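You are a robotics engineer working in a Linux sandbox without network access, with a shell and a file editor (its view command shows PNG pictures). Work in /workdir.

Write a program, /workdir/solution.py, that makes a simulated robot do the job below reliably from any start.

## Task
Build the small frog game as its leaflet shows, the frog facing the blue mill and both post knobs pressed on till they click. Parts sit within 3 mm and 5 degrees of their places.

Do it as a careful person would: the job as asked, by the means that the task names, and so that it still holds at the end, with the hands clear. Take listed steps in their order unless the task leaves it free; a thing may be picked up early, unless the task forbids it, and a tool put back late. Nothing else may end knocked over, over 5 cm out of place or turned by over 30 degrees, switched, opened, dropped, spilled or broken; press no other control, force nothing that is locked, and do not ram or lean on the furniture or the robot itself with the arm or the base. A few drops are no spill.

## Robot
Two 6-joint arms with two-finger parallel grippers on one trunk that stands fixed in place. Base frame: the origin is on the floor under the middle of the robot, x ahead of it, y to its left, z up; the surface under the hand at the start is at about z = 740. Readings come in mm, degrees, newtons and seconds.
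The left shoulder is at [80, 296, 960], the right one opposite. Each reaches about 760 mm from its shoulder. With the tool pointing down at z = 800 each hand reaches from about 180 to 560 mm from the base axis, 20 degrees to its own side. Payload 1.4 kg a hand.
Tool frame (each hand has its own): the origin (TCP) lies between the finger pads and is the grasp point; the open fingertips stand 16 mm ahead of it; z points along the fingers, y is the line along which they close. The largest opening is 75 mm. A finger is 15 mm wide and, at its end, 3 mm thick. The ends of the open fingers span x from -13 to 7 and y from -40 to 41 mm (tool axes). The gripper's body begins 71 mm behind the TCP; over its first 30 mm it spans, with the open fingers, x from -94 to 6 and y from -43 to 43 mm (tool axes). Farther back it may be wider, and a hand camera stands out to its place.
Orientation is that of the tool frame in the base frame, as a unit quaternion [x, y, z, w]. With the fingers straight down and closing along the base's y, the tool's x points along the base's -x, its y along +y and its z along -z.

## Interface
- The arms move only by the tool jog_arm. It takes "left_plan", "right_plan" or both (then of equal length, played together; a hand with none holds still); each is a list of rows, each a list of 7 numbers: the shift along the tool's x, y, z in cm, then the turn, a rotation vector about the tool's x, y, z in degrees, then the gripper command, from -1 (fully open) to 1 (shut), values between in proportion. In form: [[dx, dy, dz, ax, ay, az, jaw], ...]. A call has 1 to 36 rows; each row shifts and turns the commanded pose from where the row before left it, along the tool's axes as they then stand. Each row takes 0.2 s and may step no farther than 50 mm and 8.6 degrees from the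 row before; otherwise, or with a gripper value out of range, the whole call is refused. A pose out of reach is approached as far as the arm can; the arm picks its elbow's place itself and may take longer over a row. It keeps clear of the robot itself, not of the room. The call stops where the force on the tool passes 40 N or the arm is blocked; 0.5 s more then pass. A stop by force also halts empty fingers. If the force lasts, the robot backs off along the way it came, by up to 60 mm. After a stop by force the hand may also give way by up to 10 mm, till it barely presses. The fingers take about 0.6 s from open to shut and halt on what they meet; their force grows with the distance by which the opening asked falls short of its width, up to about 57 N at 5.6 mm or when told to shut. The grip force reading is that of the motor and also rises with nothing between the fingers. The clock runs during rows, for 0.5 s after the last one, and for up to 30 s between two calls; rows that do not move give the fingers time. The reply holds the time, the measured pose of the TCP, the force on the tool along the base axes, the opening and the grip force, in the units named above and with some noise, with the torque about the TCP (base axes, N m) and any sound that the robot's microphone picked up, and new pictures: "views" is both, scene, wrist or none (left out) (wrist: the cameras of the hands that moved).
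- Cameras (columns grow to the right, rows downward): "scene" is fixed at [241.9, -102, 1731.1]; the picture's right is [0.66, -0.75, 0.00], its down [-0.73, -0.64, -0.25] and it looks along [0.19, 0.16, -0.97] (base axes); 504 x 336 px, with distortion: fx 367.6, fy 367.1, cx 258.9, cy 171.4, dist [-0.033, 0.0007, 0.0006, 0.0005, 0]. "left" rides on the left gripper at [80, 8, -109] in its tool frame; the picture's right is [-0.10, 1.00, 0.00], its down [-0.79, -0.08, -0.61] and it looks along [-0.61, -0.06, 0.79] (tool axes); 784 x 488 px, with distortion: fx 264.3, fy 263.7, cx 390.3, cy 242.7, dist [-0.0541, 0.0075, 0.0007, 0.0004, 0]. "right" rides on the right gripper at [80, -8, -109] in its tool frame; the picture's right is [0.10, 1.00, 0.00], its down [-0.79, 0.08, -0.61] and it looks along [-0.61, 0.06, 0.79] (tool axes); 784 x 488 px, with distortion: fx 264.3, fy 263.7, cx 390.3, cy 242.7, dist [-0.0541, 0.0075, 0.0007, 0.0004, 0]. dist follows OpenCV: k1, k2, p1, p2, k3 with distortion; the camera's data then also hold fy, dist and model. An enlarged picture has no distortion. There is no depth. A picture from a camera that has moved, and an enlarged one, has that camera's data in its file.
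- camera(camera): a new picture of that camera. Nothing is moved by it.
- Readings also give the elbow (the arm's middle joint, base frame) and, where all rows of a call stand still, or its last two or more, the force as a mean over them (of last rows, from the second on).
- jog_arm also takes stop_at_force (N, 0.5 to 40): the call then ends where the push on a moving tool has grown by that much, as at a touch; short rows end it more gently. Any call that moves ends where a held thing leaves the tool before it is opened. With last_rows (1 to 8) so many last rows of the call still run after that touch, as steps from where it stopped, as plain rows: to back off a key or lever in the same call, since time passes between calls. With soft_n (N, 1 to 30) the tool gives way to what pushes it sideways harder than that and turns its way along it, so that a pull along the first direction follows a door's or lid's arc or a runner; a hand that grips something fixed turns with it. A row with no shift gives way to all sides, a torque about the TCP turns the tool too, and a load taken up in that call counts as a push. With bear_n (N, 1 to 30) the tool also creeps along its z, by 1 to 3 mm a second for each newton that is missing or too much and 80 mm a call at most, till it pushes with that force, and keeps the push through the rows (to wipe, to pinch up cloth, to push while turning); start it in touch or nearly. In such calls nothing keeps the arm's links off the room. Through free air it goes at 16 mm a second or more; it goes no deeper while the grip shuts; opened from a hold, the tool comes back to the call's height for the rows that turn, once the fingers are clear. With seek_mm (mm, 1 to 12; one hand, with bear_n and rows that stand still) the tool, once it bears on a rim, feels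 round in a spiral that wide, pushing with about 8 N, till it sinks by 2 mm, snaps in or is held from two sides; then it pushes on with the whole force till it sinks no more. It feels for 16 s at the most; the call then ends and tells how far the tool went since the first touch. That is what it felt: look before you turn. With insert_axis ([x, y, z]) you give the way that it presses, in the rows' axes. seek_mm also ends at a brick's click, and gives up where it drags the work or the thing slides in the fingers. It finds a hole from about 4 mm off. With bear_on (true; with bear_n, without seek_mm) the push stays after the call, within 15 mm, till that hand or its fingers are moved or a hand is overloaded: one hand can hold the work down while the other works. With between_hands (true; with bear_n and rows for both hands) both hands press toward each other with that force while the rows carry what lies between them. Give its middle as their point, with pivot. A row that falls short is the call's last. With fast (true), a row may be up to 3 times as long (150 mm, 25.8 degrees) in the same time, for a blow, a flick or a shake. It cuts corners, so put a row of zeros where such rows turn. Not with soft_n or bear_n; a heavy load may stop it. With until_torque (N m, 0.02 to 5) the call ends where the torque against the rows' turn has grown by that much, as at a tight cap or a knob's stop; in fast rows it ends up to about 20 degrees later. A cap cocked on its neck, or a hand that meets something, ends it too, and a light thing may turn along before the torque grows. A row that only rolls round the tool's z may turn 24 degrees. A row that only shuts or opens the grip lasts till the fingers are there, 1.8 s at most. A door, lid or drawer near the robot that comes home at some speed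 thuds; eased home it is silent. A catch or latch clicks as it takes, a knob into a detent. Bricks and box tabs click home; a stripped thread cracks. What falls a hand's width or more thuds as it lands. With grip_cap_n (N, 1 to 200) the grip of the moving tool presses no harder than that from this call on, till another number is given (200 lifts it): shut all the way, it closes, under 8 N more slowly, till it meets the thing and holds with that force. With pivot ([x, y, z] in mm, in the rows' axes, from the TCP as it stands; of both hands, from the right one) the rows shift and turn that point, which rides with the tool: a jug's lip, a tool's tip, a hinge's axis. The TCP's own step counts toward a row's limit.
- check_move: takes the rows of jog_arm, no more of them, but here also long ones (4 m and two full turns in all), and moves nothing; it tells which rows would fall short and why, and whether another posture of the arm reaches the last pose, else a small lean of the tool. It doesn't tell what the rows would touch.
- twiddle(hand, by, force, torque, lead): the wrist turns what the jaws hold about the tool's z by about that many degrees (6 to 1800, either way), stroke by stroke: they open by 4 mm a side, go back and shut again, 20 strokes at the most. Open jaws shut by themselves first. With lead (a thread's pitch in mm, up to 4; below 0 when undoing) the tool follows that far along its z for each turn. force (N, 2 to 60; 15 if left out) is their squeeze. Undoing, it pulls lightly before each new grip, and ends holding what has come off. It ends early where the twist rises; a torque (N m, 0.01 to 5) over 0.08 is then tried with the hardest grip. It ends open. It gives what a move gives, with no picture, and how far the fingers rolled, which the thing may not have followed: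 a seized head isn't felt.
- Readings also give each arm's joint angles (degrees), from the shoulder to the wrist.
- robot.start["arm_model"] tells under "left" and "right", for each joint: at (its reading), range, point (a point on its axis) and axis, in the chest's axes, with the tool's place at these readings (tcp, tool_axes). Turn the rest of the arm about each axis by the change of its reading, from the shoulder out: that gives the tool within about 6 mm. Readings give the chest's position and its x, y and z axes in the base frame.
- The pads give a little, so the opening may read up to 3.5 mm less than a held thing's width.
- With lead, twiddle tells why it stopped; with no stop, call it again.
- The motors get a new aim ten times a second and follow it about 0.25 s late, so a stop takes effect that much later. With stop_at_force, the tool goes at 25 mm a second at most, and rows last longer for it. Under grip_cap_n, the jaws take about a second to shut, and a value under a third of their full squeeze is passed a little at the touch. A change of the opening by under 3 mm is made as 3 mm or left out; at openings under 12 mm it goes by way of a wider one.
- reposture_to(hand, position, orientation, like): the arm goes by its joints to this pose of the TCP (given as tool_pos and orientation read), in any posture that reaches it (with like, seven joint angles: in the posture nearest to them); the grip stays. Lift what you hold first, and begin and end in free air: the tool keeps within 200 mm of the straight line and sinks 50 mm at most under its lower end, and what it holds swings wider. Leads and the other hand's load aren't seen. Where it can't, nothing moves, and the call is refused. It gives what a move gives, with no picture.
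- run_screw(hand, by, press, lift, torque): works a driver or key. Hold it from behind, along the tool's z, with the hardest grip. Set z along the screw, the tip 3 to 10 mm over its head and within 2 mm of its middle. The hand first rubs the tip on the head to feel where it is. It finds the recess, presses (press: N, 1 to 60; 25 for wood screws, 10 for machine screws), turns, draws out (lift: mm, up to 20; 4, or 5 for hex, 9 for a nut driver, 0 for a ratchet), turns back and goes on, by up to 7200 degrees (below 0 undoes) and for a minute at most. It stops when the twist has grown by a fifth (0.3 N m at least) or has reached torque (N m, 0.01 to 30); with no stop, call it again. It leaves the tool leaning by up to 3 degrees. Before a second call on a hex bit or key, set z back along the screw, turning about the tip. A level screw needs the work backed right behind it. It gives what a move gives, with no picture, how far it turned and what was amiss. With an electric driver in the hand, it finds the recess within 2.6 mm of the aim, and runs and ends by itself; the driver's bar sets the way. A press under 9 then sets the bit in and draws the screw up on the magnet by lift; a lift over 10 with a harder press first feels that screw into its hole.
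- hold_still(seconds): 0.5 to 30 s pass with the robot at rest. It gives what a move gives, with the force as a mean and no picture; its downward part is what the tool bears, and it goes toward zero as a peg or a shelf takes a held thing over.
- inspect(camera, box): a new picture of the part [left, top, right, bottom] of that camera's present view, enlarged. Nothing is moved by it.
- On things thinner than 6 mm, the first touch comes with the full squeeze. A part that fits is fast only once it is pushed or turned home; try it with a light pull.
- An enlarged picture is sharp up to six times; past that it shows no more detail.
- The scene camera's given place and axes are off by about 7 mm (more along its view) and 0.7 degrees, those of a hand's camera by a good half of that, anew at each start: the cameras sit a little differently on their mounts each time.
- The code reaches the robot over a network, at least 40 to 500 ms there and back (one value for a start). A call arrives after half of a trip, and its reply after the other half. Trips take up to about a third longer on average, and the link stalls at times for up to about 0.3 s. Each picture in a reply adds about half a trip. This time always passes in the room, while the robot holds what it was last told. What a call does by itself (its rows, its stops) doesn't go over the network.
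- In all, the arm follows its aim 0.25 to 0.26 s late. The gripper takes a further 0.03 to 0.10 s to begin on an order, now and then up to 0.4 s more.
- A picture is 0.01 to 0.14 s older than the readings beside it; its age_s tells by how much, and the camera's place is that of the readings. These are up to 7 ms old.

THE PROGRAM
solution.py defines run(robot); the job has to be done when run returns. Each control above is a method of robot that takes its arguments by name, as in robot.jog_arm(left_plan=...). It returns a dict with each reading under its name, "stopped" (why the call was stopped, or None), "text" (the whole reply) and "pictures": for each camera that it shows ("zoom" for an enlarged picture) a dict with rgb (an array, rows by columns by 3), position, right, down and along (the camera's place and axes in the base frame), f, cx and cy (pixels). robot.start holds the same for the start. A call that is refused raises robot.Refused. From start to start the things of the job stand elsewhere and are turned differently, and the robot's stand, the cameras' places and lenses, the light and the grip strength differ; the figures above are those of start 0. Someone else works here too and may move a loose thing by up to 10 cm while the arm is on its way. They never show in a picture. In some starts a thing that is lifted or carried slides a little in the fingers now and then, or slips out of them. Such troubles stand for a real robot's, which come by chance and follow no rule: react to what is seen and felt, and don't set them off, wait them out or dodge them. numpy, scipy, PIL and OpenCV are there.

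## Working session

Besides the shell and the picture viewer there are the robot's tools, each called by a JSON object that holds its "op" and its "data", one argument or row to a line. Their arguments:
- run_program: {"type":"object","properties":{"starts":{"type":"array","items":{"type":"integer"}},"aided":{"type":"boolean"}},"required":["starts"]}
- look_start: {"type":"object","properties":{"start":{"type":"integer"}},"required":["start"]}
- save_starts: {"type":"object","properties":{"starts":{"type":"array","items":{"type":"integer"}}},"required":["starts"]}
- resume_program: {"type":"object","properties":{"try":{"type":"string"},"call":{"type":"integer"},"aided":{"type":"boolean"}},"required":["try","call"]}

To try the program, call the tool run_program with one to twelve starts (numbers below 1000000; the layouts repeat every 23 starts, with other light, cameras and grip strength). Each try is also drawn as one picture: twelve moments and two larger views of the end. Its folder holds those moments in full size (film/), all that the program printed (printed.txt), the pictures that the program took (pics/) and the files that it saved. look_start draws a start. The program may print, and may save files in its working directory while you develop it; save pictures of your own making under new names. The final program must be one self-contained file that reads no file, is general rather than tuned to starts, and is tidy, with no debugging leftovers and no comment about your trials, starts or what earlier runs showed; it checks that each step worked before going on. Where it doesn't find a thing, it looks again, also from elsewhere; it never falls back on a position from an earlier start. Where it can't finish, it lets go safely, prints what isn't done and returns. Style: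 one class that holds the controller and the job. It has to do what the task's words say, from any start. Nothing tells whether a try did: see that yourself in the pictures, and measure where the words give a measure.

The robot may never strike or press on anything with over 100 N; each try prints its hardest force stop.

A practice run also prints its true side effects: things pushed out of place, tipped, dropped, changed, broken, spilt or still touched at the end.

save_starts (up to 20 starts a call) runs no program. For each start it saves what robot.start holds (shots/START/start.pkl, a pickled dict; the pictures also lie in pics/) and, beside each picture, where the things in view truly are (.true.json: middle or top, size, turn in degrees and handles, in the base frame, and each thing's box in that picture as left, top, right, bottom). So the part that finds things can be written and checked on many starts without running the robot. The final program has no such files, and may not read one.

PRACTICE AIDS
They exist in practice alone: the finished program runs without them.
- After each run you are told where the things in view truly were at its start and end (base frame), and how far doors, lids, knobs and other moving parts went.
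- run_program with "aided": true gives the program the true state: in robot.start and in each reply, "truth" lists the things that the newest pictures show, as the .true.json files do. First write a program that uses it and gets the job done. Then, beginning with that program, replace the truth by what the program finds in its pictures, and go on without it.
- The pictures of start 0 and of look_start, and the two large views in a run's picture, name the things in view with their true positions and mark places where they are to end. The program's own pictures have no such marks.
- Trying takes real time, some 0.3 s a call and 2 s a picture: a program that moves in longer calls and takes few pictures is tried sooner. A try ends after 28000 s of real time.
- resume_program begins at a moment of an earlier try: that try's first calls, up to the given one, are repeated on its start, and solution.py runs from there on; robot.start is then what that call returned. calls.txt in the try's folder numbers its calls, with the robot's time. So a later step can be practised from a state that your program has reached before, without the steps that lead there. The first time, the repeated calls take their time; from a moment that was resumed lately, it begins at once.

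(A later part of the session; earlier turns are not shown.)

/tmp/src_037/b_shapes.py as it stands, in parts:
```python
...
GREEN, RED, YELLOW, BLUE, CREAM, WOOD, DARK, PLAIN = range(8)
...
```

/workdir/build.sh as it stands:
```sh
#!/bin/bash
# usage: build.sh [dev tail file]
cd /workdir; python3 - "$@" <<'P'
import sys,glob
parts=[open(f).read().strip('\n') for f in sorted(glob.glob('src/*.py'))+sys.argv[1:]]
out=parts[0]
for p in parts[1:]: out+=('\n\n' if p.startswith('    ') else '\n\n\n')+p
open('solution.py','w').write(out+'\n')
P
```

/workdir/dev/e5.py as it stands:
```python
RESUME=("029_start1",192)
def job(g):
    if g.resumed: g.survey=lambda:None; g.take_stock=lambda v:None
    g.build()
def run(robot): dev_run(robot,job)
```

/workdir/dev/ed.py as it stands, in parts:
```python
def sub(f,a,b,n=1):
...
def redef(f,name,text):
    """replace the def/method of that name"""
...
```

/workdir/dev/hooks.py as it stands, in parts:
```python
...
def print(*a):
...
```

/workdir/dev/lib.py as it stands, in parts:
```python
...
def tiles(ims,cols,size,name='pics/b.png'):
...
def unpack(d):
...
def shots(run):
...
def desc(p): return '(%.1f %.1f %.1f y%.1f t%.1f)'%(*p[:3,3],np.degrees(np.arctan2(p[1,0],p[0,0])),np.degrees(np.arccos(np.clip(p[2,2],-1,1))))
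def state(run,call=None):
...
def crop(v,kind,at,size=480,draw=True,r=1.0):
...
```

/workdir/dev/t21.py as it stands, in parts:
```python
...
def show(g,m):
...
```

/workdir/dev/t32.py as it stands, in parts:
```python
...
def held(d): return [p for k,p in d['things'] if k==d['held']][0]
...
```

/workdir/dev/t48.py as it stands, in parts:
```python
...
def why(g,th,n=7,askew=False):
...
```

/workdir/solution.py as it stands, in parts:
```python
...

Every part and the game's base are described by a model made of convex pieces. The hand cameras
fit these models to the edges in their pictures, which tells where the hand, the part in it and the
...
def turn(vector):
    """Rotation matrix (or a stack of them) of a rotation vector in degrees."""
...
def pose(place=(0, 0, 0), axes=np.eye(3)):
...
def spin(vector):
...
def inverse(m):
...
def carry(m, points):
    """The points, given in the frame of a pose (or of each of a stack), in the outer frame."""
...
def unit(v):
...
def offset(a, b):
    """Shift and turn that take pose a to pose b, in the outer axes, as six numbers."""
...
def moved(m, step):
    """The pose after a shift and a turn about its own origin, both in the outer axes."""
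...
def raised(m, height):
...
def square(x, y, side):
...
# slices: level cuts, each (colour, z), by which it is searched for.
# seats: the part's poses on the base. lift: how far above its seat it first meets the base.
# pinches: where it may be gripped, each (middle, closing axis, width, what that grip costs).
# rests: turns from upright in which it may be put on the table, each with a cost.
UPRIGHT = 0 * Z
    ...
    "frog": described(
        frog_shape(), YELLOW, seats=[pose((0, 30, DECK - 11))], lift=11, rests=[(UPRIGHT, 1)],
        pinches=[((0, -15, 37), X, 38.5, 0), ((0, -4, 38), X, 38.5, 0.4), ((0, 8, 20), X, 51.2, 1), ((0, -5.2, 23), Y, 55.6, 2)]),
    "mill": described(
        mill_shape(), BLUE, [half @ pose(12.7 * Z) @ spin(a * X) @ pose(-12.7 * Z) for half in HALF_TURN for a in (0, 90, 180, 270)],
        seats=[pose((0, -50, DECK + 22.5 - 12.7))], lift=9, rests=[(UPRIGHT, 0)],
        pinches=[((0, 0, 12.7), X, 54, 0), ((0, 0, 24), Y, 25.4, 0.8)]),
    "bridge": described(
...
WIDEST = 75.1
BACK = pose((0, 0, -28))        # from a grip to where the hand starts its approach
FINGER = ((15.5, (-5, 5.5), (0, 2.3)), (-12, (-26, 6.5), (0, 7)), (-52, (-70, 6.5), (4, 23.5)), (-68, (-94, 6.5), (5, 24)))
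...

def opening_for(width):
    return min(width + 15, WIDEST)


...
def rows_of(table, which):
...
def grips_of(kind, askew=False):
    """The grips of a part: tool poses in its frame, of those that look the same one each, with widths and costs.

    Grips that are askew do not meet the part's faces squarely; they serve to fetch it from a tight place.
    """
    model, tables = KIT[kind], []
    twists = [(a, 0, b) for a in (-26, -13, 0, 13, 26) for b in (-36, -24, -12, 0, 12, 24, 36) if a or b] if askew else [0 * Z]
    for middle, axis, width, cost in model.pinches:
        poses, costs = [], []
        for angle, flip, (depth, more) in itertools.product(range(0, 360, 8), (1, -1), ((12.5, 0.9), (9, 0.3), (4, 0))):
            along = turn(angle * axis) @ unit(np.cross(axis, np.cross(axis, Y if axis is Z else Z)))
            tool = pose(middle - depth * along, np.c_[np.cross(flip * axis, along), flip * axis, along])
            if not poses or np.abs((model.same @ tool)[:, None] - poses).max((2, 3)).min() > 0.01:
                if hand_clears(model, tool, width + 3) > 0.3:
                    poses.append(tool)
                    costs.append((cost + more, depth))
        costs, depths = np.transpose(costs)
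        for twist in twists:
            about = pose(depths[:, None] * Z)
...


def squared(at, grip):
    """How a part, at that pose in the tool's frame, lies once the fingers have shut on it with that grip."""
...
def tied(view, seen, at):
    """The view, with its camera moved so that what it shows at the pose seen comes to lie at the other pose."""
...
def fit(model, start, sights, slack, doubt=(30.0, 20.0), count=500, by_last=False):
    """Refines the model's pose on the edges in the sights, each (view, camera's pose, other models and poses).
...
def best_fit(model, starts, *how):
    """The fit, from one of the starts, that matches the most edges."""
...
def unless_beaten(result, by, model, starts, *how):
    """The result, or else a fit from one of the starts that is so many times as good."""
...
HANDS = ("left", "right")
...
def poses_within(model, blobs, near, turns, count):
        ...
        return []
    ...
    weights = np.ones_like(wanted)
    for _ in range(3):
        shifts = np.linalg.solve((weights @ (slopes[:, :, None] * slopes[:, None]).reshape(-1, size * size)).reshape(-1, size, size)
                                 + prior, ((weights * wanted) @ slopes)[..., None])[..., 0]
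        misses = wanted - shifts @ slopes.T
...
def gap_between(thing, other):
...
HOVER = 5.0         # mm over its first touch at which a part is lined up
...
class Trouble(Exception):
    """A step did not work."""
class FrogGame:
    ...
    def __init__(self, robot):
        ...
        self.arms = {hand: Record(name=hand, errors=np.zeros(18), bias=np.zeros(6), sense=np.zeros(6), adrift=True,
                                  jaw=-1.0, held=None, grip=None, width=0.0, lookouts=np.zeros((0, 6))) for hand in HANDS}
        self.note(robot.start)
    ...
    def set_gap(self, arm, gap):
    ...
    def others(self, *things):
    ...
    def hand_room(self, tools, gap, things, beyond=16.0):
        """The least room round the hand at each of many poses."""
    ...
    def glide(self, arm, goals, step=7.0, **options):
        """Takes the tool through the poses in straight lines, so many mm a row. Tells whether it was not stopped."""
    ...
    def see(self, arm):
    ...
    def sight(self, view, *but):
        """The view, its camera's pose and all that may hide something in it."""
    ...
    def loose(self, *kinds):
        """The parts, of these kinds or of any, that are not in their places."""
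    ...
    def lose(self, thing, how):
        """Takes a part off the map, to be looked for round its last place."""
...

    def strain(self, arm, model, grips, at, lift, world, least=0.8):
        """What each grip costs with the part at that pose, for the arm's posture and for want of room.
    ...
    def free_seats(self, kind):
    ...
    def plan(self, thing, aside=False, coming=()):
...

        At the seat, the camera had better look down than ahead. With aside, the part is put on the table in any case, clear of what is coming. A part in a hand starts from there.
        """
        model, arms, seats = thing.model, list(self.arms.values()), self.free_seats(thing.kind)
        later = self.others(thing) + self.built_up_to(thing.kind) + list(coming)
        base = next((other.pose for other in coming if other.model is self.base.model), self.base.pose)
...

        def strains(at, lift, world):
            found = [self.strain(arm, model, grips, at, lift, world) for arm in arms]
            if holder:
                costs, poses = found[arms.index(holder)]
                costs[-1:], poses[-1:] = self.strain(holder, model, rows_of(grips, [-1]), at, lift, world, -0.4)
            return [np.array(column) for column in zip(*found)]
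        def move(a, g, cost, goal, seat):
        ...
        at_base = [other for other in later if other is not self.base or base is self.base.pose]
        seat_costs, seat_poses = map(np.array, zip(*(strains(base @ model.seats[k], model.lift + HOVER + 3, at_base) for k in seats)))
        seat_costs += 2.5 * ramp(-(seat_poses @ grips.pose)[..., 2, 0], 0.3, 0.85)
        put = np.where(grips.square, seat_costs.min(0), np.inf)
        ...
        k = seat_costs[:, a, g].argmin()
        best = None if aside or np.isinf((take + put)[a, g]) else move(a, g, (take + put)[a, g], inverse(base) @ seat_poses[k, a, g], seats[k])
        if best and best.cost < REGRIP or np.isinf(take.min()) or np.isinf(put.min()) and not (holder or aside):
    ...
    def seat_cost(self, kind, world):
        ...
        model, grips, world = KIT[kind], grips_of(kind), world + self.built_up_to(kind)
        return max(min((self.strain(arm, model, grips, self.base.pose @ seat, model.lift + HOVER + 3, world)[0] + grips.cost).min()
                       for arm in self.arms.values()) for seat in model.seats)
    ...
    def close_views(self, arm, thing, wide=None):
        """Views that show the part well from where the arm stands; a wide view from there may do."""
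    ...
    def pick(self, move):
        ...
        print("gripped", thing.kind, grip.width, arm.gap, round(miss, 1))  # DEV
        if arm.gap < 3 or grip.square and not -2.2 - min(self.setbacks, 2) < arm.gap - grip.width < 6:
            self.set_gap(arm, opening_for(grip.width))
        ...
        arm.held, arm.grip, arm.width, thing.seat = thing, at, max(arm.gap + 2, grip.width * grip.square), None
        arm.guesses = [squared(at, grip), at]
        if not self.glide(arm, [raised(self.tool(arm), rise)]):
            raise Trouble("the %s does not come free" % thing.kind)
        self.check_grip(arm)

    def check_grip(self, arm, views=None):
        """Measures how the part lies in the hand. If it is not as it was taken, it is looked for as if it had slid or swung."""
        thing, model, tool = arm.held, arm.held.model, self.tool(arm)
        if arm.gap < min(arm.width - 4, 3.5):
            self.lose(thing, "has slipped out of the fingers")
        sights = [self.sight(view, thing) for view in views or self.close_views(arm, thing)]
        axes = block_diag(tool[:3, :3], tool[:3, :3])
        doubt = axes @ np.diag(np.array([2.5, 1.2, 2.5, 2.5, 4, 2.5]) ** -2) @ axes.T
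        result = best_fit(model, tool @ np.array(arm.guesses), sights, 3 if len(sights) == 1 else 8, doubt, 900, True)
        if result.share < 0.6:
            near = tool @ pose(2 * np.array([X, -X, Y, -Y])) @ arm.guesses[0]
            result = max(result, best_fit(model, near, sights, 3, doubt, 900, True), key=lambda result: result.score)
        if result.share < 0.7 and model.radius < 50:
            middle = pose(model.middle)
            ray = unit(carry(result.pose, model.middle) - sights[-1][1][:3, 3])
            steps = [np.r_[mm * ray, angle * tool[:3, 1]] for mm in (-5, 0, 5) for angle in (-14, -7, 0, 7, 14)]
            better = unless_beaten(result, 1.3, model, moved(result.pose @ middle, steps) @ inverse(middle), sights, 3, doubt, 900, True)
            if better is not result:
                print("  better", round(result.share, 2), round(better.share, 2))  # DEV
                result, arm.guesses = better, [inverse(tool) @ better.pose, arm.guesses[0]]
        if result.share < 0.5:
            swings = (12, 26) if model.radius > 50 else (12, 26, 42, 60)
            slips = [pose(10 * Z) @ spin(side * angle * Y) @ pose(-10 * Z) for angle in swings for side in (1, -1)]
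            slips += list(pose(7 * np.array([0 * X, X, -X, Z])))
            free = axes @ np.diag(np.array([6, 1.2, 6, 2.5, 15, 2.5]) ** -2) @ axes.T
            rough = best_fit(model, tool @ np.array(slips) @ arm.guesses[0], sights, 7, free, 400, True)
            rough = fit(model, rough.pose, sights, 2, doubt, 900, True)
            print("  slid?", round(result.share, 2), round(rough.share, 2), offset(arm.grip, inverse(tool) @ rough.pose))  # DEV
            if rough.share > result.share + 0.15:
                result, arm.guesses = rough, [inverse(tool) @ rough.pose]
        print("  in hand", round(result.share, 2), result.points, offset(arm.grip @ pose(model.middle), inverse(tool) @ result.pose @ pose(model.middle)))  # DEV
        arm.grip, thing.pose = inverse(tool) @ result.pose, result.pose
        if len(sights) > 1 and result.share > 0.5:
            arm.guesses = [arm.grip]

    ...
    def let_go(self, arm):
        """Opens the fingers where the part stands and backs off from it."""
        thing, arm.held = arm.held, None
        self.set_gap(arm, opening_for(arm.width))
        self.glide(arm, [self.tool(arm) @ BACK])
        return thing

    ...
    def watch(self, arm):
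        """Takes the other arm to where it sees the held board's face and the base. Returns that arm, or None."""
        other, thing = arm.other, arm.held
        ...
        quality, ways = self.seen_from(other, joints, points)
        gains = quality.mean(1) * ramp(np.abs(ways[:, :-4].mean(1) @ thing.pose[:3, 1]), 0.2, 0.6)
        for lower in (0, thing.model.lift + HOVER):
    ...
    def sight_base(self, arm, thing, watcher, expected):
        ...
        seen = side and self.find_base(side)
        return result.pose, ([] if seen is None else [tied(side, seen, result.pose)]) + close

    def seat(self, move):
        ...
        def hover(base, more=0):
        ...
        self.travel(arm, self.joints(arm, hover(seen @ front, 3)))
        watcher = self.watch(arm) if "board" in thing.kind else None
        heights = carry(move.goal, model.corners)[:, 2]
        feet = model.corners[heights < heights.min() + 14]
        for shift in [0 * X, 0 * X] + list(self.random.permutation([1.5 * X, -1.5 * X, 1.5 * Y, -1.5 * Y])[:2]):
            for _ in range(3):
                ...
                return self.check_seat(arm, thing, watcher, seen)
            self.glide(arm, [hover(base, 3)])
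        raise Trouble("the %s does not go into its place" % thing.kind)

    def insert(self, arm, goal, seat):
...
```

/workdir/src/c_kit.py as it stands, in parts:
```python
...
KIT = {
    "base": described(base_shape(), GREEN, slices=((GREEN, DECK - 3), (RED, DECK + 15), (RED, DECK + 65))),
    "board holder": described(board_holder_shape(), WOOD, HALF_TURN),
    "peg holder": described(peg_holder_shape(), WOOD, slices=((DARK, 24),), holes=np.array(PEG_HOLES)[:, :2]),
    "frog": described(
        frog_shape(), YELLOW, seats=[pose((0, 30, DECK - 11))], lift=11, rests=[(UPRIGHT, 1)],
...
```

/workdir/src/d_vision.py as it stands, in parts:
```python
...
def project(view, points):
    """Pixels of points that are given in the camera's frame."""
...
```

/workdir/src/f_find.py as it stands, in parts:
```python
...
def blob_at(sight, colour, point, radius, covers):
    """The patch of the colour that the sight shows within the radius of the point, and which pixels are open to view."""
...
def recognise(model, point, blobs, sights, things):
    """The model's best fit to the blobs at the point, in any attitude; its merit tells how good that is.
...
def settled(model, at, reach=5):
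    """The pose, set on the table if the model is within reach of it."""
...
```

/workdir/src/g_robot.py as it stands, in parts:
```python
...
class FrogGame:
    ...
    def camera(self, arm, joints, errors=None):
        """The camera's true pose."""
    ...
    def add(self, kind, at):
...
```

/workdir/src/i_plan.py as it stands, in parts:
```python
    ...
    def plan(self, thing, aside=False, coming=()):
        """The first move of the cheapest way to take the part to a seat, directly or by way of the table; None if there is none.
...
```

```bash
cd /workdir && export OMP_NUM_THREADS=1 && cp -r src src_039 && python3 - <<'E'
exec(open('/workdir/dev/ed.py').read())
# ---- kit
redef('c','described','''
def described(model, colour, same=(np.eye(4),), twins=(), plays=(0 * Z,), touchy=(), **more):
    """The model with its main colour, the turns that leave it looking the same or nearly so, and what else is known of it."""
    twins, plays = ([pose(model.middle) @ spin(vector) @ pose(-model.middle) for vector in turns] for turns in (twins, plays))
    vars(model).update(colour_of=colour, same=np.array(same), twins=twins, plays=plays, touchy=list(touchy), **more)
    return model
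''')
sub('c','''# seats: the part's poses on the base. lift: how far above its seat it first meets the base.
# pinches: where it may be gripped, each (middle, closing axis, width, what that grip costs).
''','''# seats: the part's poses on the base. plays: turns that it may have there. lift: how far above its seat it first meets the base.
# pinches: where it may be gripped, each (middle, closing axis, width, what that grip costs). touchy: more, which have to be square.
''')
sub('c','''lift=11, rests=[(UPRIGHT, 1)],
        pinches=[((0, -15, 37), X, 38.5, 0), ((0, -4, 38), X, 38.5, 0.4), ((0, 8, 20), X, 51.2, 1), ((0, -5.2, 23), Y, 55.6, 2)]),''',
'''lift=11,
        rests=[(UPRIGHT, 1), (31 * X, 2), (-157 * X, 2)] + [((6, s * 36, 0), 1.5) for s in (1, -1)] + [(s * 108 * Y, 2) for s in (1, -1)],
        pinches=[((0, -15, 37), X, 38.5, 0), ((0, -4, 38), X, 38.5, 0.4), ((0, 8, 20), X, 51.2, 1), ((0, -5.2, 23), Y, 55, 2),
                 ((0, 0, 21.2), Z, 42.5, 2)]),''')
sub('c','''lift=9, rests=[(UPRIGHT, 0)],
        pinches=[((0, 0, 12.7), X, 54, 0), ((0, 0, 24), Y, 25.4, 0.8)]),''','''plays=(0 * X, 45 * X), lift=9, rests=[(UPRIGHT, 0)],
        pinches=[((0, 0, 12.7), X, 54, 0), ((0, 8.5, 21.2), turn(45 * X) @ Z, 2, 0.8)], touchy=[((0, 0, 24), Y, 25.4, 0.8)]),''')
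sub('c','in model.pinches:','in model.pinches + ([] if askew else model.touchy):')
sub('c','''def opening_for(width):
    return min(width + 15, WIDEST)''','''def opening_for(width, spare=SPARE[0]):
    return min(width + spare, WIDEST)''')
sub('c','''BACK = pose''','''SPARE = (15, 12, 9)             # mm by which the fingers open beyond a part's width; in a tight seat, less
BACK = pose''')
# ---- plan
sub('i','world, least=0.8):','world, spare=SPARE[0], least=0.8):')
sub('i','opening_for(width)\n','opening_for(width, spare)\n')
sub('i','''        def strains(at, lift, world):
            found = [self.strain(arm, model, grips, at, lift, world) for arm in arms]''','''        def strains(*where):
            found = [self.strain(arm, model, grips, *where) for arm in arms]''')
sub('i','rows_of(grips, [-1]), at, lift, world, -0.4)','rows_of(grips, [-1]), *where, least=-0.4)')
sub('i','''        model, arms, seats = thing.model, list(self.arms.values()), self.free_seats(thing.kind)
''','''        model, arms = thing.model, list(self.arms.values())
        seats = list(itertools.product(self.free_seats(thing.kind), model.plays))
''')
sub('i','''        seat_costs, seat_poses = map(np.array, zip(*(strains(base @ model.seats[k], model.lift + HOVER + 3, at_base) for k in seats)))
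''','''        seatings = [strains(base @ model.seats[k] @ play, model.lift + HOVER + 3, at_base, SPARE[-1]) for k, play in seats]
        seat_costs, seat_poses = map(np.array, zip(*seatings))
''')
sub('i','seat_poses[k, a, g], seats[k])','seat_poses[k, a, g], seats[k][0])')
sub('i','''        At the seat, the camera had better look down than ahead. With aside, the part is put on the table in any case, clear of what is coming. A part in a hand starts from there.
''','''        At the seat, the camera had better look down than ahead. With aside, the part is put on the table in any case,
        clear of what is coming. A part in a hand starts from there.
''')
sub('i','model.lift + HOVER + 3, world)[0] + grips.cost).min()','model.lift + HOVER + 3, world, SPARE[-1])[0] + grips.cost).min()')
# ---- hands
sub('j','if arm.gap < 3 or grip.square','if arm.gap < (0.6 if thing.kind == "mill" else 3) or grip.square')
sub('j','''        arm.guesses = [squared(at, grip), at]
        if not self.glide(arm, [raised(self.tool(arm), rise)]):
            raise Trouble("the %s does not come free" % thing.kind)
        self.check_grip(arm)
''','''        arm.guesses, arm.unsure = [squared(at, grip), at], not grip.square
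        holder = next((other for other in self.things if other.kind == "board holder" and gap_between(thing, other) < 3), None)
        if holder and "board" in thing.kind and thing.pose[2, 2] > 0.95:
            self.unslot(arm, holder)
        elif not self.glide(arm, [raised(self.tool(arm), rise)]):
            raise Trouble("the %s does not come free" % thing.kind)
        self.check_grip(arm)

    def unslot(self, arm, holder):
        """Draws the held board out of its holder. If it jams so that the holder comes along, it is tried with another lean."""
        staying = [holder] + [thing for thing in self.loose("side board", "back board") if thing is not arm.held and gap_between(thing, holder) < 3]

        def support(view, height):
            """How well the view shows what is to stay at that height over its place."""
            world = self.sight(view, *staying)[2] + [(thing.model, raised(thing.pose, height)) for thing in staying]
            results = [fit(model, at, [(view, view.camera, [other for other in world if other[1] is not at])], 7, (5, 5))
                       for model, at in world[-len(staying):]]
            return sum(result.score * result.share for result in results)

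        tool = self.tool(arm)
        board = tool @ arm.guesses[0]
        inward = board[:3, 1] * (1 if board[:3, 1] @ (holder.pose[:3, 3] - board[:3, 3]) > 0 else -1)
        hinge = pose(carry(board, 9 * Z))
        for lean in (1.5, 4, -1.5):
            upright = hinge @ spin(unit(np.cross(Z, inward)) * (lean + np.degrees(np.arcsin(inward[2])))) @ inverse(hinge) @ tool
            if self.glide(arm, [upright, raised(upright, 30)]):
                view = self.see(arm)
                print("  unslot", lean, round(np.degrees(inward[2]), 1), round(support(view, 0)), round(support(view, 24)))  # DEV
                if support(view, 24) < 1.5 * support(view, 0) + 10:
                    return
            self.glide(arm, [upright], 4)
        raise Trouble("the %s does not come out of its holder" % self.let_go(arm).kind)
''')
redef('j','check_grip','''
    def check_grip(self, arm, views=None):
        """Measures how the part lies in the hand: as it was taken, or slid or swung if that fits far better.

        Where one camera leaves that in doubt, the arm is marked as unsure; two cameras settle it.
        """
        thing, model, tool = arm.held, arm.held.model, self.tool(arm)
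        if arm.gap < np.clip(arm.width - 4, 0.5, 3.5):
            self.lose(thing, "has slipped out of the fingers")
        sights = [self.sight(view, thing) for view in views or self.close_views(arm, thing)]
        axes, middle, alone = block_diag(tool[:3, :3], tool[:3, :3]), pose(model.middle), len(sights) == 1
        doubt, free = (axes @ np.diag(np.array([mm, 1.2, mm, 2.5, angle, 2.5]) ** -2) @ axes.T for mm, angle in ((2.5, 3), (6, 15)))
        taken = best_fit(model, tool @ np.array(arm.guesses), sights, 3 if alone or model.radius < 50 else 8, doubt, 900, True)
        if taken.share < 0.6:
            near = tool @ pose(2 * np.array([X, -X, Y, -Y])) @ arm.guesses[0]
            taken = unless_beaten(taken, 1, model, near, sights, 3, doubt, 900, True)
        starts = [tool @ arm.grip] if arm.unsure else []
        if taken.share < 0.7 and model.radius < 50:
            ray = unit(carry(taken.pose, model.middle) - sights[-1][1][:3, 3])
            steps = [np.r_[mm * ray, angle * tool[:3, 1]] for mm in (-5, 0, 5) for angle in (-14, -7, 0, 7, 14)]
            starts += list(moved(taken.pose @ middle, steps) @ inverse(middle))
        if taken.share < 0.5:
            swings = (12, 26) if model.radius > 50 else (12, 26, 42, 60)
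            slips = [pose(10 * Z) @ spin(side * angle * Y) @ pose(-10 * Z) for angle in swings for side in (1, -1)]
            slips += list(pose(7 * np.array([0 * X, X, -X, Z])))
            starts.append(best_fit(model, tool @ np.array(slips) @ arm.guesses[0], sights, 7, free, 400, True).pose)
        best = unless_beaten(taken, 1.25 if alone else 1.1, model, starts, sights, 3, doubt, 900, True)
        result = taken if alone and best.score * best.share < 2 * taken.score * taken.share else best
        print("  in hand", round(result.share, 2), result.points, offset(arm.grip @ middle, inverse(tool) @ result.pose @ middle), len(sights), *([] if best is taken else ["taken", round(taken.share, 2), taken.points, "other", round(best.share, 2), best.points, offset(inverse(tool) @ taken.pose @ middle, inverse(tool) @ best.pose @ middle)]))  # DEV
        arm.grip, thing.pose = inverse(tool) @ result.pose, result.pose
        arm.unsure |= best is not taken
        if not alone and result.share > 0.5:
            arm.guesses = [arm.grip]
''')
sub('j','''        self.set_gap(arm, opening_for(arm.width))
        self.glide(arm, [self.tool(arm) @ BACK])
        return thing''','''        tools = self.tool(arm) @ pose(np.outer((0, 0.5, 1), BACK[:3, 3]))
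        gaps = [opening_for(arm.width, spare) for spare in SPARE]
        self.set_gap(arm, max(gaps, key=lambda gap: round(min(2, *self.hand_room(tools, gap, self.others(thing))))))
        self.glide(arm, [self.tool(arm) @ BACK])
        return thing''')
sub('j',"""to where it sees the held board's face and the base.""","""to where it sees the base and, from the side, the held part.""")
sub('j','@ thing.pose[:3, 1]), 0.2, 0.6)','@ self.tool(arm)[:3, 1]), 0.2, 0.6)')
sub('j','''        return result.pose, ([] if seen is None else [tied(side, seen, result.pose)]) + close''','''        if seen is not None:
            close = [tied(view, seen, result.pose) for view in self.close_views(watcher, thing, side)] + close
        return result.pose, close''')
sub('j','''        watcher = self.watch(arm) if "board" in thing.kind else None
        heights = carry(move.goal, model.corners)[:, 2]
        feet = model.corners[heights < heights.min() + 14]
''','''        heights = carry(move.goal, model.corners)[:, 2]
        feet, watcher = model.corners[heights < heights.min() + 14], None
''')
sub('j','''            for _ in range(3):
                seen, views =''','''            for _ in range(3):
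                watcher = watcher or (self.watch(arm) if "board" in thing.kind or arm.unsure else None)
                seen, views =''')
sub('j','''            self.glide(arm, [hover(base, 3)])
''','''            self.glide(arm, [hover(base, 3)])
            arm.unsure = True
''')
sub('g','jaw=-1.0, held=None, grip=None, width=0.0, lookouts=np.zeros((0, 6))) for hand in HANDS}','''jaw=-1.0, held=None, grip=None, guesses=[], unsure=False, width=0.0,
                                  lookouts=np.zeros((0, 6))) for hand in HANDS}''')
E
./build.sh dev/hooks.py dev/e5.py && python3 -m pyflakes solution.py 2>&1 | head; (timeout 560 python3 dev/t21.py 12 11 8 15 22 > /tmp/a.txt & timeout 560 python3 dev/t21.py 14 16 18 5 2 > /tmp/b.txt; wait; cat /tmp/a.txt /tmp/b.txt)
```

```text
python3.13: No module named pyflakes
12 44s 12 frogR w38 c7.1 t50/40 >(330,-356,0) | backR w8 c8.2 t64/64 | railR w24 c8.0 t24/24 | sunR w10 c4.6 t56/56
11 130s 16 aside railL w24 c10.2 t0/0 >(336,180,0) | PULL 42 | backL w8 c4.9 t56/56 | railL w24 c4.0 t40/40 | Fail no plan sun | PULL 28 | sunR w58 c26.9 t18/19 >(381,-248,92) | sunR w40 c7.9 t12/80
8 23s 11 frogR w55 c4.3 t32/32 | sideL w8 c7.0 t48/48 | backR w8 c6.6 t56/56
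15 38s 12 frogR w55 c4.5 t8/8 | millR w2 c4.3 t45/0 | bridR w12 c11.7 t2/2 >(561,-370,89) | bridR w12 c5.9 t50/40 | sideR w8 c5.7 t40/40 | backR w8 c4.2 t56/56
22 98s 15 bridR w12 c7.5 t32/32 >(484,-404,0) | bridR w18 c23.8 t6/6 >(364,-388,89) | bridR w46 c9.6 t34/56 >(424,-412,0) | PULL 28
14 48s 14 frogR w38 c7.2 t8/8 >(387,-184,0) | aside railR w24 c15.8 t8/8 >(516,-164,0) | PULL 65 | millR w54 c8.2 t48/3 | railR w24 c6.2 t40/40
16 44s 13 bridR w64 c30.3 t15/15 >(444,-332,89) | bridR w46 c9.0 t42/48 | sideL w8 c6.0 t8/8 >(324,116,0)
18 94s 17 bridR w46 c17.1 t10/10 >(440,-208,89) | bridR w46 c10.3 t34/56 >(428,196,0) | Fail no plan rail | aside railR w24 c14.1 t0/0 >(540,-228,0) | PULL 90 | aside sunL w40 c11.9 t61/61 >(476,320,0) | backL w8 c5.5 t56/56 | railR w24 c9.2 t48/48
5 17s 11 sideR w8 c5.4 t40/40 | backR w8 c3.6 t56/56
2 22s 11 bridL w46 c7.4 t0/0 | railL w24 c4.7 t16/16
```

```bash
cd /workdir && export OMP_NUM_THREADS=1 && cat > dev/t64.py <<'E'
exec(open('dev/t48.py').read().rsplit("if __name",1)[0])
run='039_start58'; S=shots(run); g=state(run); pt=np.array([263,5,762.]); V=[]
for d in S:
    if d['dist'] is None and d['call']>20:
        v=unpack(d); u=project(v,carry(inverse(v.camera),pt))
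        if (np.abs(u-v.size/2)<v.size*.4).all(): V.append((d['call'],v))
print([c for c,v in V]); ims=[]
for grp in ([v for c,v in V if c<70],[v for c,v in V if 70<c<86],[v for c,v in V if c>86]):
    ss=[(v,v.camera,[(m,v.camera@a) for m,a in v.hand]+[(t.model,t.pose) for t in g.things]) for v in grp[-3:]]; t0=time.time()
    r=recognise(KIT['frog'],pt,[blob_at(s,YELLOW,pt,44,[]) for s in ss],ss,g.things); print(len(ss),round(r.merit,2),round(r.share,2),-r.pose[2,:3],desc(r.pose),time.time()-t0)
    ims+=[crop(v,'frog',r.pose,300) for v in grp[-3:]]
    f=g.add('frog',settled(KIT['frog'],r.pose))
    for k in range(4):
        m=g.plan(f)
        if not m: print('none'); why(g,f,3); break
        print('  ',show(g,m))
        if m.seat is not None: break
        f.pose=m.goal
    g.things.pop()
tiles(ims,5,(300,300))
E
python3 dev/t64.py
```

```text
[62, 67, 82, 96, 99]
2 0.51 0.45 [0.93 0.01 0.36] (286.8 1.2 770.6 y6.7 t111.3) 2.311795234680176
   frogL w55 c18.6 t8/12 >(363,150,108)
   frogR w55 c12.3 t52/20 >(364,118,36)
   frogR w38 c3.0 t41/16
1 0.5 0.42 [0.93 0.   0.36] (286.9 2.7 770.0 y6.9 t111.3) 0.6203608512878418
   frogL w55 c18.5 t8/12 >(360,149,108)
   frogR w55 c11.0 t52/20 >(556,-341,36)
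   frogR w38 c1.0 t38/8
2 0.47 0.41 [ 0.93 -0.    0.36] (286.6 1.3 770.1 y6.0 t111.2) 0.9432237148284912
   frogR w55 c18.9 t8/12 >(326,-322,108)
   frogR w55 c12.1 t44/28 >(559,-311,36)
   frogR w38 c1.9 t41/16
```

View /workdir/pics/b.png

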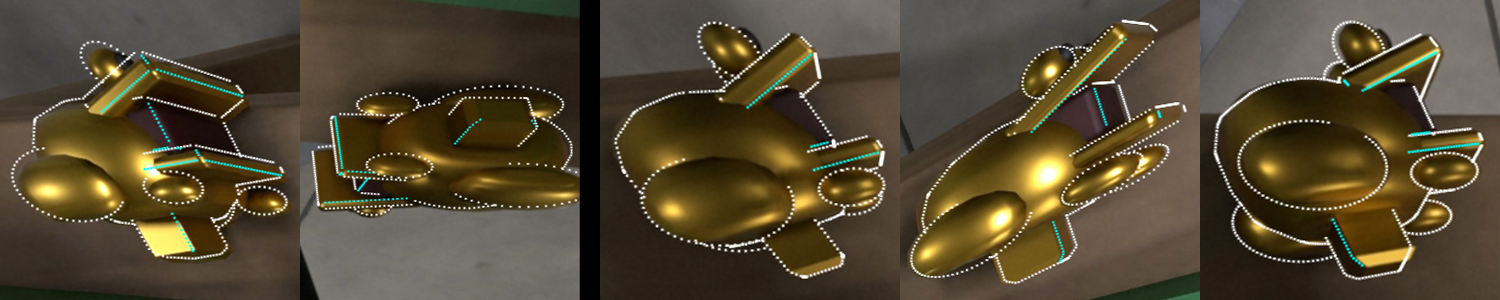

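```bash
cd /workdir && sed -i 's/s \* 108 \* Y/s * 111 * Y/' src/c_kit.py && ./build.sh dev/hooks.py dev/e5.py && python3 -c "import solution" && df -h /workdir | tail -1 && du -sh runs
```

```text
/dev/vda        252G  6.0G   76G   8% /
4.3G	runs
```

{"op": "run_program", "data": {
  "starts": [71,74,80,81,91,77,84,68]
}}

```text
start 71: the program ran to its end; ended at 1231 s after 545 calls; force stops 0; side effects: none; picture: runs/040_start71/film.png
truly, at the start (base frame, mm): small frog game base middle [399.0, 40.0, 818.0], turned -90.0 degrees; brass frog middle [382.0, -233.0, 759.0], turned 20.0 degrees; blue mill middle [531.0, -267.0, 753.0], turned -105.0 degrees; yellow bridge middle [217.0, -116.0, 760.0], turned -101.0 degrees; sloping side board middle [415.0, 202.0, 785.0], turned -5.0 degrees; yellow bridge middle [461.0, -224.0, 760.0], turned 45.0 degrees; sloping side board middle [418.0, 240.0, 785.0], turned -5.0 degrees; lettered back board middle [421.0, 278.0, 794.0], turned -5.0 degrees; top rail middle [260.0, 16.0, 746.0], turned -91.0 degrees; yellow sun middle [453.0, -105.0, 757.0], turned -83.0 degrees; post knob middle [468.0, 330.0, 753.0], turned 112.0 degrees; post knob middle [232.0, 175.0, 753.0], turned -18.0 degrees; peg holder middle [365.0, -160.0, 752.0], turned -90.0 degrees; brass follower middle [290.0, 600.0, 745.0], turned -90.0 degrees; piston wing nut middle [380.0, 570.0, 751.0], turned -90.0 degrees; piston spacer middle [290.0, 700.0, 752.0], turned -90.0 degrees
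truly, at the end (base frame, mm): small frog game base middle [399.0, 39.0, 818.0], turned -90.0 degrees; brass frog middle [424.0, 40.0, 797.0], turned -91.0 degrees; blue mill middle [350.0, 40.0, 807.0], turned -90.0 degrees; yellow bridge middle [350.0, 97.0, 794.0], turned 90.0 degrees; sloping side board middle [398.0, -60.0, 820.0], turned 0.0 degrees; yellow bridge middle [350.0, -19.0, 794.0], turned 90.0 degrees; sloping side board middle [399.0, 138.0, 820.0], turned 0.0 degrees; lettered back board middle [484.0, 39.0, 829.0], turned -90.0 degrees; top rail middle [484.0, 40.0, 881.0], turned -90.0 degrees; yellow sun middle [484.0, 40.0, 903.0], turned 90.0 degrees; post knob middle [483.0, 138.0, 901.0], turned -15.0 degrees; post knob middle [483.0, -60.0, 901.0], turned 154.0 degrees; board holder middle [418.0, 239.0, 754.0], turned -5.0 degrees; peg holder middle [365.0, -160.0, 752.0], turned -90.0 degrees; scrap tray middle [500.0, 570.0, 753.0], turned -90.0 degrees
Setback: the mill is not where it was
Setback: the right hand was stopped
Setback: there is nowhere to put the sun
Setback: there is nowhere to put the sun
Setback: no clear way for the right arm
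The game is built.
end call 545 t=1231 cpu=484
wall 2133 mem 661

start 74: the program ran to its end; ended at 1181 s after 550 calls; force stops 0; side effects: none; picture: runs/040_start74/film.png
truly, at the start (base frame, mm): small frog game base middle [467.0, -92.0, 818.0], turned -96.0 degrees; brass frog middle [451.0, -329.0, 764.0], turned -26.0 degrees; blue mill middle [542.0, -355.0, 753.0], turned 99.0 degrees; yellow bridge middle [294.0, -351.0, 760.0], turned 12.0 degrees; sloping side board middle [437.0, 98.0, 785.0], turned -1.0 degrees; yellow bridge middle [353.0, -337.0, 760.0], turned 123.0 degrees; sloping side board middle [437.0, 136.0, 785.0], turned -1.0 degrees; lettered back board middle [438.0, 174.0, 794.0], turned -1.0 degrees; top rail middle [298.0, -87.0, 746.0], turned -95.0 degrees; yellow sun middle [274.0, -268.0, 766.0], turned -114.0 degrees; post knob middle [569.0, 282.0, 753.0], turned -131.0 degrees; post knob middle [316.0, 94.0, 753.0], turned 101.0 degrees; board holder middle [437.0, 136.0, 754.0], turned -1.0 degrees; peg holder middle [415.0, -260.0, 752.0], turned -90.0 degrees
truly, at the end (base frame, mm): small frog game base middle [467.0, -92.0, 818.0], turned -96.0 degrees; brass frog middle [492.0, -94.0, 797.0], turned -96.0 degrees; blue mill middle [418.0, -88.0, 807.0], turned -96.0 degrees; yellow bridge middle [424.0, -29.0, 794.0], turned 84.0 degrees; sloping side board middle [479.0, 6.0, 820.0], turned -6.0 degrees; yellow bridge middle [411.0, -144.0, 794.0], turned -96.0 degrees; sloping side board middle [457.0, -190.0, 820.0], turned -6.0 degrees; lettered back board middle [552.0, -100.0, 829.0], turned 84.0 degrees; top rail middle [552.0, -102.0, 881.0], turned 84.0 degrees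; yellow sun middle [552.0, -102.0, 903.0], turned 84.0 degrees; post knob middle [562.0, -3.0, 901.0], turned -145.0 degrees; post knob middle [540.0, -200.0, 901.0], turned -55.0 degrees; peg holder middle [415.0, -260.0, 752.0], turned -90.0 degrees; brass follower middle [340.0, 500.0, 745.0], turned -90.0 degrees; piston wing nut middle [430.0, 470.0, 751.0], turned -90.0 degrees; piston spacer middle [340.0, 600.0, 752.0], turned -90.0 degrees
Setback: the bridge has slipped out of the fingers
The game is built.
end call 550 t=1181 cpu=423
wall 2099 mem 279

start 80: the program ran to its end; ended at 1397 s after 591 calls; force stops 0; side effects: none; picture: runs/040_start80/film.png
truly, at the start (base frame, mm): small frog game base middle [505.0, 20.0, 818.0], turned -90.0 degrees; brass frog middle [504.0, -232.0, 764.0], turned 14.0 degrees; blue mill middle [646.0, -91.0, 753.0], turned -65.0 degrees; yellow bridge middle [432.0, -254.0, 760.0], turned -83.0 degrees; sloping side board middle [552.0, 197.0, 785.0], turned -2.0 degrees; yellow bridge middle [316.0, -121.0, 760.0], turned 106.0 degrees; sloping side board middle [553.0, 235.0, 785.0], turned -2.0 degrees; lettered back board middle [554.0, 273.0, 794.0], turned -2.0 degrees; top rail middle [371.0, 20.0, 746.0], turned -92.0 degrees; yellow sun middle [588.0, -135.0, 752.0], turned 7.0 degrees; post knob middle [324.0, -23.0, 753.0], turned 60.0 degrees; post knob middle [467.0, 341.0, 753.0], turned 172.0 degrees; peg holder middle [465.0, -160.0, 752.0], turned -90.0 degrees; board holder middle [553.0, 235.0, 754.0], turned -2.0 degrees
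truly, at the end (base frame, mm): small frog game base middle [443.0, 18.0, 818.0], turned -92.0 degrees; brass frog middle [469.0, 17.0, 797.0], turned -92.0 degrees; blue mill middle [394.0, 19.0, 807.0], turned 88.0 degrees; yellow bridge middle [392.0, -38.0, 794.0], turned 88.0 degrees; sloping side board middle [447.0, 117.0, 820.0], turned -2.0 degrees; yellow bridge middle [396.0, 77.0, 794.0], turned 88.0 degrees; sloping side board middle [442.0, -81.0, 820.0], turned -1.0 degrees; lettered back board middle [528.0, 15.0, 829.0], turned -92.0 degrees; top rail middle [528.0, 15.0, 881.0], turned 88.0 degrees; yellow sun middle [588.0, -135.0, 752.0], turned 7.0 degrees; post knob middle [525.0, -83.0, 901.0], turned 94.0 degrees; post knob middle [530.0, 115.0, 901.0], turned -25.0 degrees; peg holder middle [465.0, -160.0, 752.0], turned -90.0 degrees; brass follower middle [390.0, 600.0, 745.0], turned -90.0 degrees; board holder middle [553.0, 235.0, 754.0], turned -2.0 degrees; piston wing nut middle [480.0, 570.0, 751.0], turned -90.0 degrees
Setback: the mill is not where it was
Setback: no hand can get at the sun
Setback: the sun cannot be got at as it seems to lie
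Setback: no hand can get at the sun
Setback: no hand can get at the sun
Setback: the sun cannot be got at as it seems to lie
Setback: no hand can get at the sun
Setback: no hand can get at the sun
Setback: the sun cannot be got at as it seems to lie
Not done: sun
end call 591 t=1397 cpu=691
wall 2559 mem 680

start 81: the program ran to its end; ended at 1782 s after 738 calls; force stops 0; side effects: none; picture: runs/040_start81/film.png
truly, at the start (base frame, mm): small frog game base middle [472.0, -83.0, 818.0], turned -89.0 degrees; brass frog middle [263.0, 1.0, 763.0], turned 5.0 degrees; blue mill middle [406.0, -365.0, 753.0], turned 95.0 degrees; yellow bridge middle [474.0, -341.0, 760.0], turned -54.0 degrees; sloping side board middle [535.0, 70.0, 785.0], turned 5.0 degrees; yellow bridge middle [648.0, -308.0, 760.0], turned -144.0 degrees; sloping side board middle [532.0, 108.0, 785.0], turned 5.0 degrees; lettered back board middle [528.0, 146.0, 794.0], turned 5.0 degrees; top rail middle [318.0, -60.0, 746.0], turned -98.0 degrees; yellow sun middle [597.0, -254.0, 766.0], turned 34.0 degrees; post knob middle [413.0, 232.0, 753.0], turned 7.0 degrees; post knob middle [307.0, 190.0, 753.0], turned -138.0 degrees; peg holder middle [415.0, -260.0, 752.0], turned -90.0 degrees; board holder middle [532.0, 108.0, 754.0], turned 5.0 degrees
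truly, at the end (base frame, mm): small frog game base middle [420.0, -79.0, 818.0], turned -89.0 degrees; brass frog middle [445.0, -79.0, 797.0], turned -90.0 degrees; blue mill middle [370.0, -81.0, 807.0], turned -89.0 degrees; yellow bridge middle [371.0, -138.0, 794.0], turned 91.0 degrees; sloping side board middle [422.0, -178.0, 820.0], turned 1.0 degrees; yellow bridge middle [370.0, -22.0, 794.0], turned -89.0 degrees; sloping side board middle [419.0, 20.0, 820.0], turned 1.0 degrees; lettered back board middle [504.0, -77.0, 829.0], turned 91.0 degrees; top rail middle [505.0, -78.0, 881.0], turned -89.0 degrees; yellow sun middle [504.0, -79.0, 903.0], turned 91.0 degrees; post knob middle [502.0, 21.0, 901.0], turned -9.0 degrees; post knob middle [505.0, -177.0, 901.0], turned 149.0 degrees; peg holder middle [415.0, -260.0, 752.0], turned -90.0 degrees; piston wing nut middle [430.0, 470.0, 751.0], turned -90.0 degrees; scrap tray middle [550.0, 470.0, 753.0], turned -90.0 degrees; board holder middle [530.0, 95.0, 754.0], turned 6.0 degrees
Setback: the side board has slipped out of the fingers
Setback: the side board is not where it was
Setback: no hand can get at the back board
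Setback: the back board cannot be got at as it seems to lie
Setback: no hand can get at the back board
Setback: no hand can get at the back board
Setback: the back board cannot be got at as it seems to lie
The game is built.
end call 738 t=1782 cpu=729
wall 2858 mem 629

start 91: the program ran to its end; ended at 1519 s after 634 calls; force stops 0; side effects: none; picture: runs/040_start91/film.png
truly, at the start (base frame, mm): small frog game base middle [455.0, -130.0, 818.0], turned -90.0 degrees; brass frog middle [444.0, -407.0, 764.0], turned -41.0 degrees; blue mill middle [574.0, -336.0, 753.0], turned 107.0 degrees; yellow bridge middle [329.0, -190.0, 746.0], turned 70.0 degrees; sloping side board middle [368.0, 22.0, 785.0], turned 9.0 degrees; yellow bridge middle [581.0, -228.0, 760.0], turned 76.0 degrees; sloping side board middle [362.0, 60.0, 785.0], turned 9.0 degrees; lettered back board middle [357.0, 98.0, 794.0], turned 9.0 degrees; top rail middle [293.0, -133.0, 746.0], turned -96.0 degrees; yellow sun middle [558.0, -405.0, 766.0], turned 65.0 degrees; post knob middle [530.0, 145.0, 753.0], turned 156.0 degrees; post knob middle [590.0, -48.0, 753.0], turned 11.0 degrees; board holder middle [362.0, 60.0, 754.0], turned 9.0 degrees; peg holder middle [415.0, -310.0, 752.0], turned -90.0 degrees
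truly, at the end (base frame, mm): small frog game base middle [432.0, -130.0, 818.0], turned -95.0 degrees; brass frog middle [457.0, -133.0, 797.0], turned -95.0 degrees; blue mill middle [383.0, -126.0, 807.0], turned 85.0 degrees; yellow bridge middle [388.0, -69.0, 794.0], turned -95.0 degrees; sloping side board middle [424.0, -229.0, 820.0], turned -5.0 degrees; yellow bridge middle [378.0, -184.0, 794.0], turned 85.0 degrees; sloping side board middle [466.0, -318.0, 768.0], turned -91.0 degrees; lettered back board middle [358.0, 94.0, 794.0], turned 9.0 degrees; top rail middle [293.0, -133.0, 746.0], turned -96.0 degrees; yellow sun middle [558.0, -405.0, 766.0], turned 65.0 degrees; post knob middle [530.0, 145.0, 753.0], turned 156.0 degrees; post knob middle [590.0, -48.0, 753.0], turned 11.0 degrees; brass follower middle [340.0, 450.0, 745.0], turned -90.0 degrees; peg holder middle [415.0, -310.0, 752.0], turned -90.0 degrees; piston wing nut middle [430.0, 420.0, 751.0], turned -90.0 degrees; piston spacer middle [340.0, 550.0, 752.0], turned -90.0 degrees
Setback: the side board does not go into its place
Setback: the side board does not go into its place
Setback: the side board does not go into its place
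Setback: the side board is not where it was
Setback: the side board cannot be got at as it seems to lie
Setback: no hand can get at the side board
Setback: no hand can get at the side board
Setback: the side board cannot be got at as it seems to lie
Not done: side board, back board, rail, knob, knob, sun
end call 634 t=1519 cpu=594
wall 2664 mem 487

start 77: the program ran to its end; ended at 1526 s after 641 calls; force stops 0; side effects: none; picture: runs/040_start77/film.png
truly, at the start (base frame, mm): small frog game base middle [467.0, -70.0, 818.0], turned -95.0 degrees; brass frog middle [640.0, -317.0, 764.0], turned -178.0 degrees; blue mill middle [658.0, -234.0, 753.0], turned 152.0 degrees; yellow bridge middle [464.0, -333.0, 760.0], turned 1.0 degrees; sloping side board middle [523.0, 125.0, 785.0], turned 6.0 degrees; yellow bridge middle [599.0, -251.0, 760.0], turned -112.0 degrees; sloping side board middle [519.0, 162.0, 785.0], turned 6.0 degrees; lettered back board middle [515.0, 200.0, 794.0], turned 6.0 degrees; top rail middle [323.0, -38.0, 746.0], turned 96.0 degrees; yellow sun middle [482.0, -209.0, 757.0], turned -89.0 degrees; post knob middle [384.0, 246.0, 753.0], turned 125.0 degrees; post knob middle [384.0, 79.0, 753.0], turned 62.0 degrees; peg holder middle [399.0, -264.0, 752.0], turned -91.0 degrees; board holder middle [519.0, 162.0, 754.0], turned 6.0 degrees
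truly, at the end (base frame, mm): small frog game base middle [468.0, -70.0, 818.0], turned -95.0 degrees; brass frog middle [492.0, -72.0, 797.0], turned -94.0 degrees; blue mill middle [418.0, -66.0, 807.0], turned -95.0 degrees; yellow bridge middle [413.0, -124.0, 794.0], turned 86.0 degrees; sloping side board middle [476.0, 29.0, 820.0], turned -5.0 degrees; yellow bridge middle [422.0, -9.0, 794.0], turned -94.0 degrees; sloping side board middle [460.0, -169.0, 820.0], turned -5.0 degrees; lettered back board middle [552.0, -77.0, 829.0], turned 85.0 degrees; top rail middle [552.0, -77.0, 881.0], turned -95.0 degrees; yellow sun middle [552.0, -77.0, 903.0], turned 86.0 degrees; post knob middle [559.0, 22.0, 901.0], turned 155.0 degrees; post knob middle [543.0, -176.0, 901.0], turned 165.0 degrees; peg holder middle [399.0, -264.0, 752.0], turned -91.0 degrees; scrap tray middle [550.0, 470.0, 753.0], turned -90.0 degrees; board holder middle [518.0, 158.0, 754.0], turned 7.0 degrees
Setback: the sun is not where it was
Setback: the sun is not in its place
The game is built.
end call 641 t=1526 cpu=628
wall 2528 mem 657

start 84: the program ran to its end; ended at 1825 s after 671 calls; force stops 0; side effects: none; picture: runs/040_start84/film.png
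truly, at the start (base frame, mm): small frog game base middle [450.0, -111.0, 818.0], turned -91.0 degrees; brass frog middle [420.0, -412.0, 764.0], turned 44.0 degrees; blue mill middle [607.0, -211.0, 753.0], turned -131.0 degrees; yellow bridge middle [279.0, -251.0, 763.0], turned 28.0 degrees; sloping side board middle [474.0, 62.0, 785.0], turned -8.0 degrees; yellow bridge middle [578.0, -346.0, 760.0], turned -178.0 degrees; sloping side board middle [479.0, 100.0, 785.0], turned -8.0 degrees; lettered back board middle [484.0, 138.0, 794.0], turned -8.0 degrees; top rail middle [303.0, -148.0, 746.0], turned -78.0 degrees; yellow sun middle [344.0, -389.0, 766.0], turned 167.0 degrees; post knob middle [299.0, 60.0, 753.0], turned -28.0 degrees; post knob middle [366.0, 82.0, 753.0], turned 33.0 degrees; brass follower middle [340.0, 450.0, 745.0], turned -90.0 degrees; peg holder middle [415.0, -310.0, 752.0], turned -90.0 degrees; piston wing nut middle [430.0, 420.0, 751.0], turned -90.0 degrees; piston spacer middle [340.0, 550.0, 752.0], turned -90.0 degrees
truly, at the end (base frame, mm): small frog game base middle [427.0, -111.0, 818.0], turned -91.0 degrees; brass frog middle [452.0, -111.0, 797.0], turned -91.0 degrees; blue mill middle [376.0, -111.0, 807.0], turned -91.0 degrees; yellow bridge middle [377.0, -53.0, 794.0], turned -90.0 degrees; sloping side board middle [428.0, -12.0, 820.0], turned 0.0 degrees; yellow bridge middle [376.0, -168.0, 794.0], turned -91.0 degrees; sloping side board middle [427.0, -209.0, 820.0], turned -1.0 degrees; lettered back board middle [510.0, -111.0, 829.0], turned 89.0 degrees; top rail middle [510.0, -111.0, 881.0], turned 89.0 degrees; yellow sun middle [510.0, -110.0, 903.0], turned 90.0 degrees; post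 knob middle [510.0, -211.0, 901.0], turned 80.0 degrees; post knob middle [511.0, -13.0, 901.0], turned 19.0 degrees; peg holder middle [415.0, -310.0, 752.0], turned -90.0 degrees; brass follower middle [340.0, 450.0, 745.0], turned -90.0 degrees; scrap tray middle [550.0, 420.0, 753.0], turned -90.0 degrees; board holder middle [475.0, 92.0, 754.0], turned -10.0 degrees
Setback: the mill does not lie as it seemed to
Setback: the mill is not where it was
Setback: the mill is not where it was
Setback: the mill is not where it was
Setback: the rail has slipped out of the fingers
The game is built.
end call 671 t=1825 cpu=641
wall 2718 mem 346

start 68: the program ran to its end; ended at 1614 s after 567 calls; force stops 0; side effects: none; picture: runs/040_start68/film.png
truly, at the start (base frame, mm): small frog game base middle [455.0, -130.0, 818.0], turned -90.0 degrees; brass frog middle [444.0, -407.0, 764.0], turned -41.0 degrees; blue mill middle [574.0, -336.0, 753.0], turned 107.0 degrees; yellow bridge middle [329.0, -190.0, 746.0], turned 70.0 degrees; sloping side board middle [368.0, 22.0, 785.0], turned 9.0 degrees; yellow bridge middle [581.0, -228.0, 760.0], turned 76.0 degrees; sloping side board middle [362.0, 60.0, 785.0], turned 9.0 degrees; lettered back board middle [357.0, 98.0, 794.0], turned 9.0 degrees; top rail middle [293.0, -133.0, 746.0], turned -96.0 degrees; yellow sun middle [558.0, -405.0, 766.0], turned 65.0 degrees; post knob middle [530.0, 145.0, 753.0], turned 156.0 degrees; post knob middle [590.0, -48.0, 753.0], turned 11.0 degrees; board holder middle [362.0, 60.0, 754.0], turned 9.0 degrees; peg holder middle [415.0, -310.0, 752.0], turned -90.0 degrees
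truly, at the end (base frame, mm): small frog game base middle [455.0, -130.0, 818.0], turned -90.0 degrees; brass frog middle [480.0, -131.0, 797.0], turned -90.0 degrees; blue mill middle [404.0, -131.0, 807.0], turned 90.0 degrees; yellow bridge middle [405.0, -72.0, 794.0], turned -90.0 degrees; sloping side board middle [456.0, -229.0, 820.0], turned 0.0 degrees; yellow bridge middle [405.0, -188.0, 794.0], turned 90.0 degrees; sloping side board middle [456.0, -31.0, 820.0], turned 0.0 degrees; lettered back board middle [539.0, -130.0, 829.0], turned 90.0 degrees; top rail middle [539.0, -131.0, 881.0], turned 90.0 degrees; yellow sun middle [539.0, -130.0, 903.0], turned 90.0 degrees; post knob middle [539.0, -31.0, 901.0], turned 64.0 degrees; post knob middle [539.0, -229.0, 901.0], turned 1.0 degrees; peg holder middle [415.0, -310.0, 752.0], turned -90.0 degrees; piston wing nut middle [430.0, 420.0, 751.0], turned -90.0 degrees; scrap tray middle [550.0, 420.0, 753.0], turned -90.0 degrees; board holder middle [362.0, 56.0, 754.0], turned 9.0 degrees
Setback: the knob is not where it was
The game is built.
end call 567 t=1614 cpu=636
wall 2568 mem 386
```

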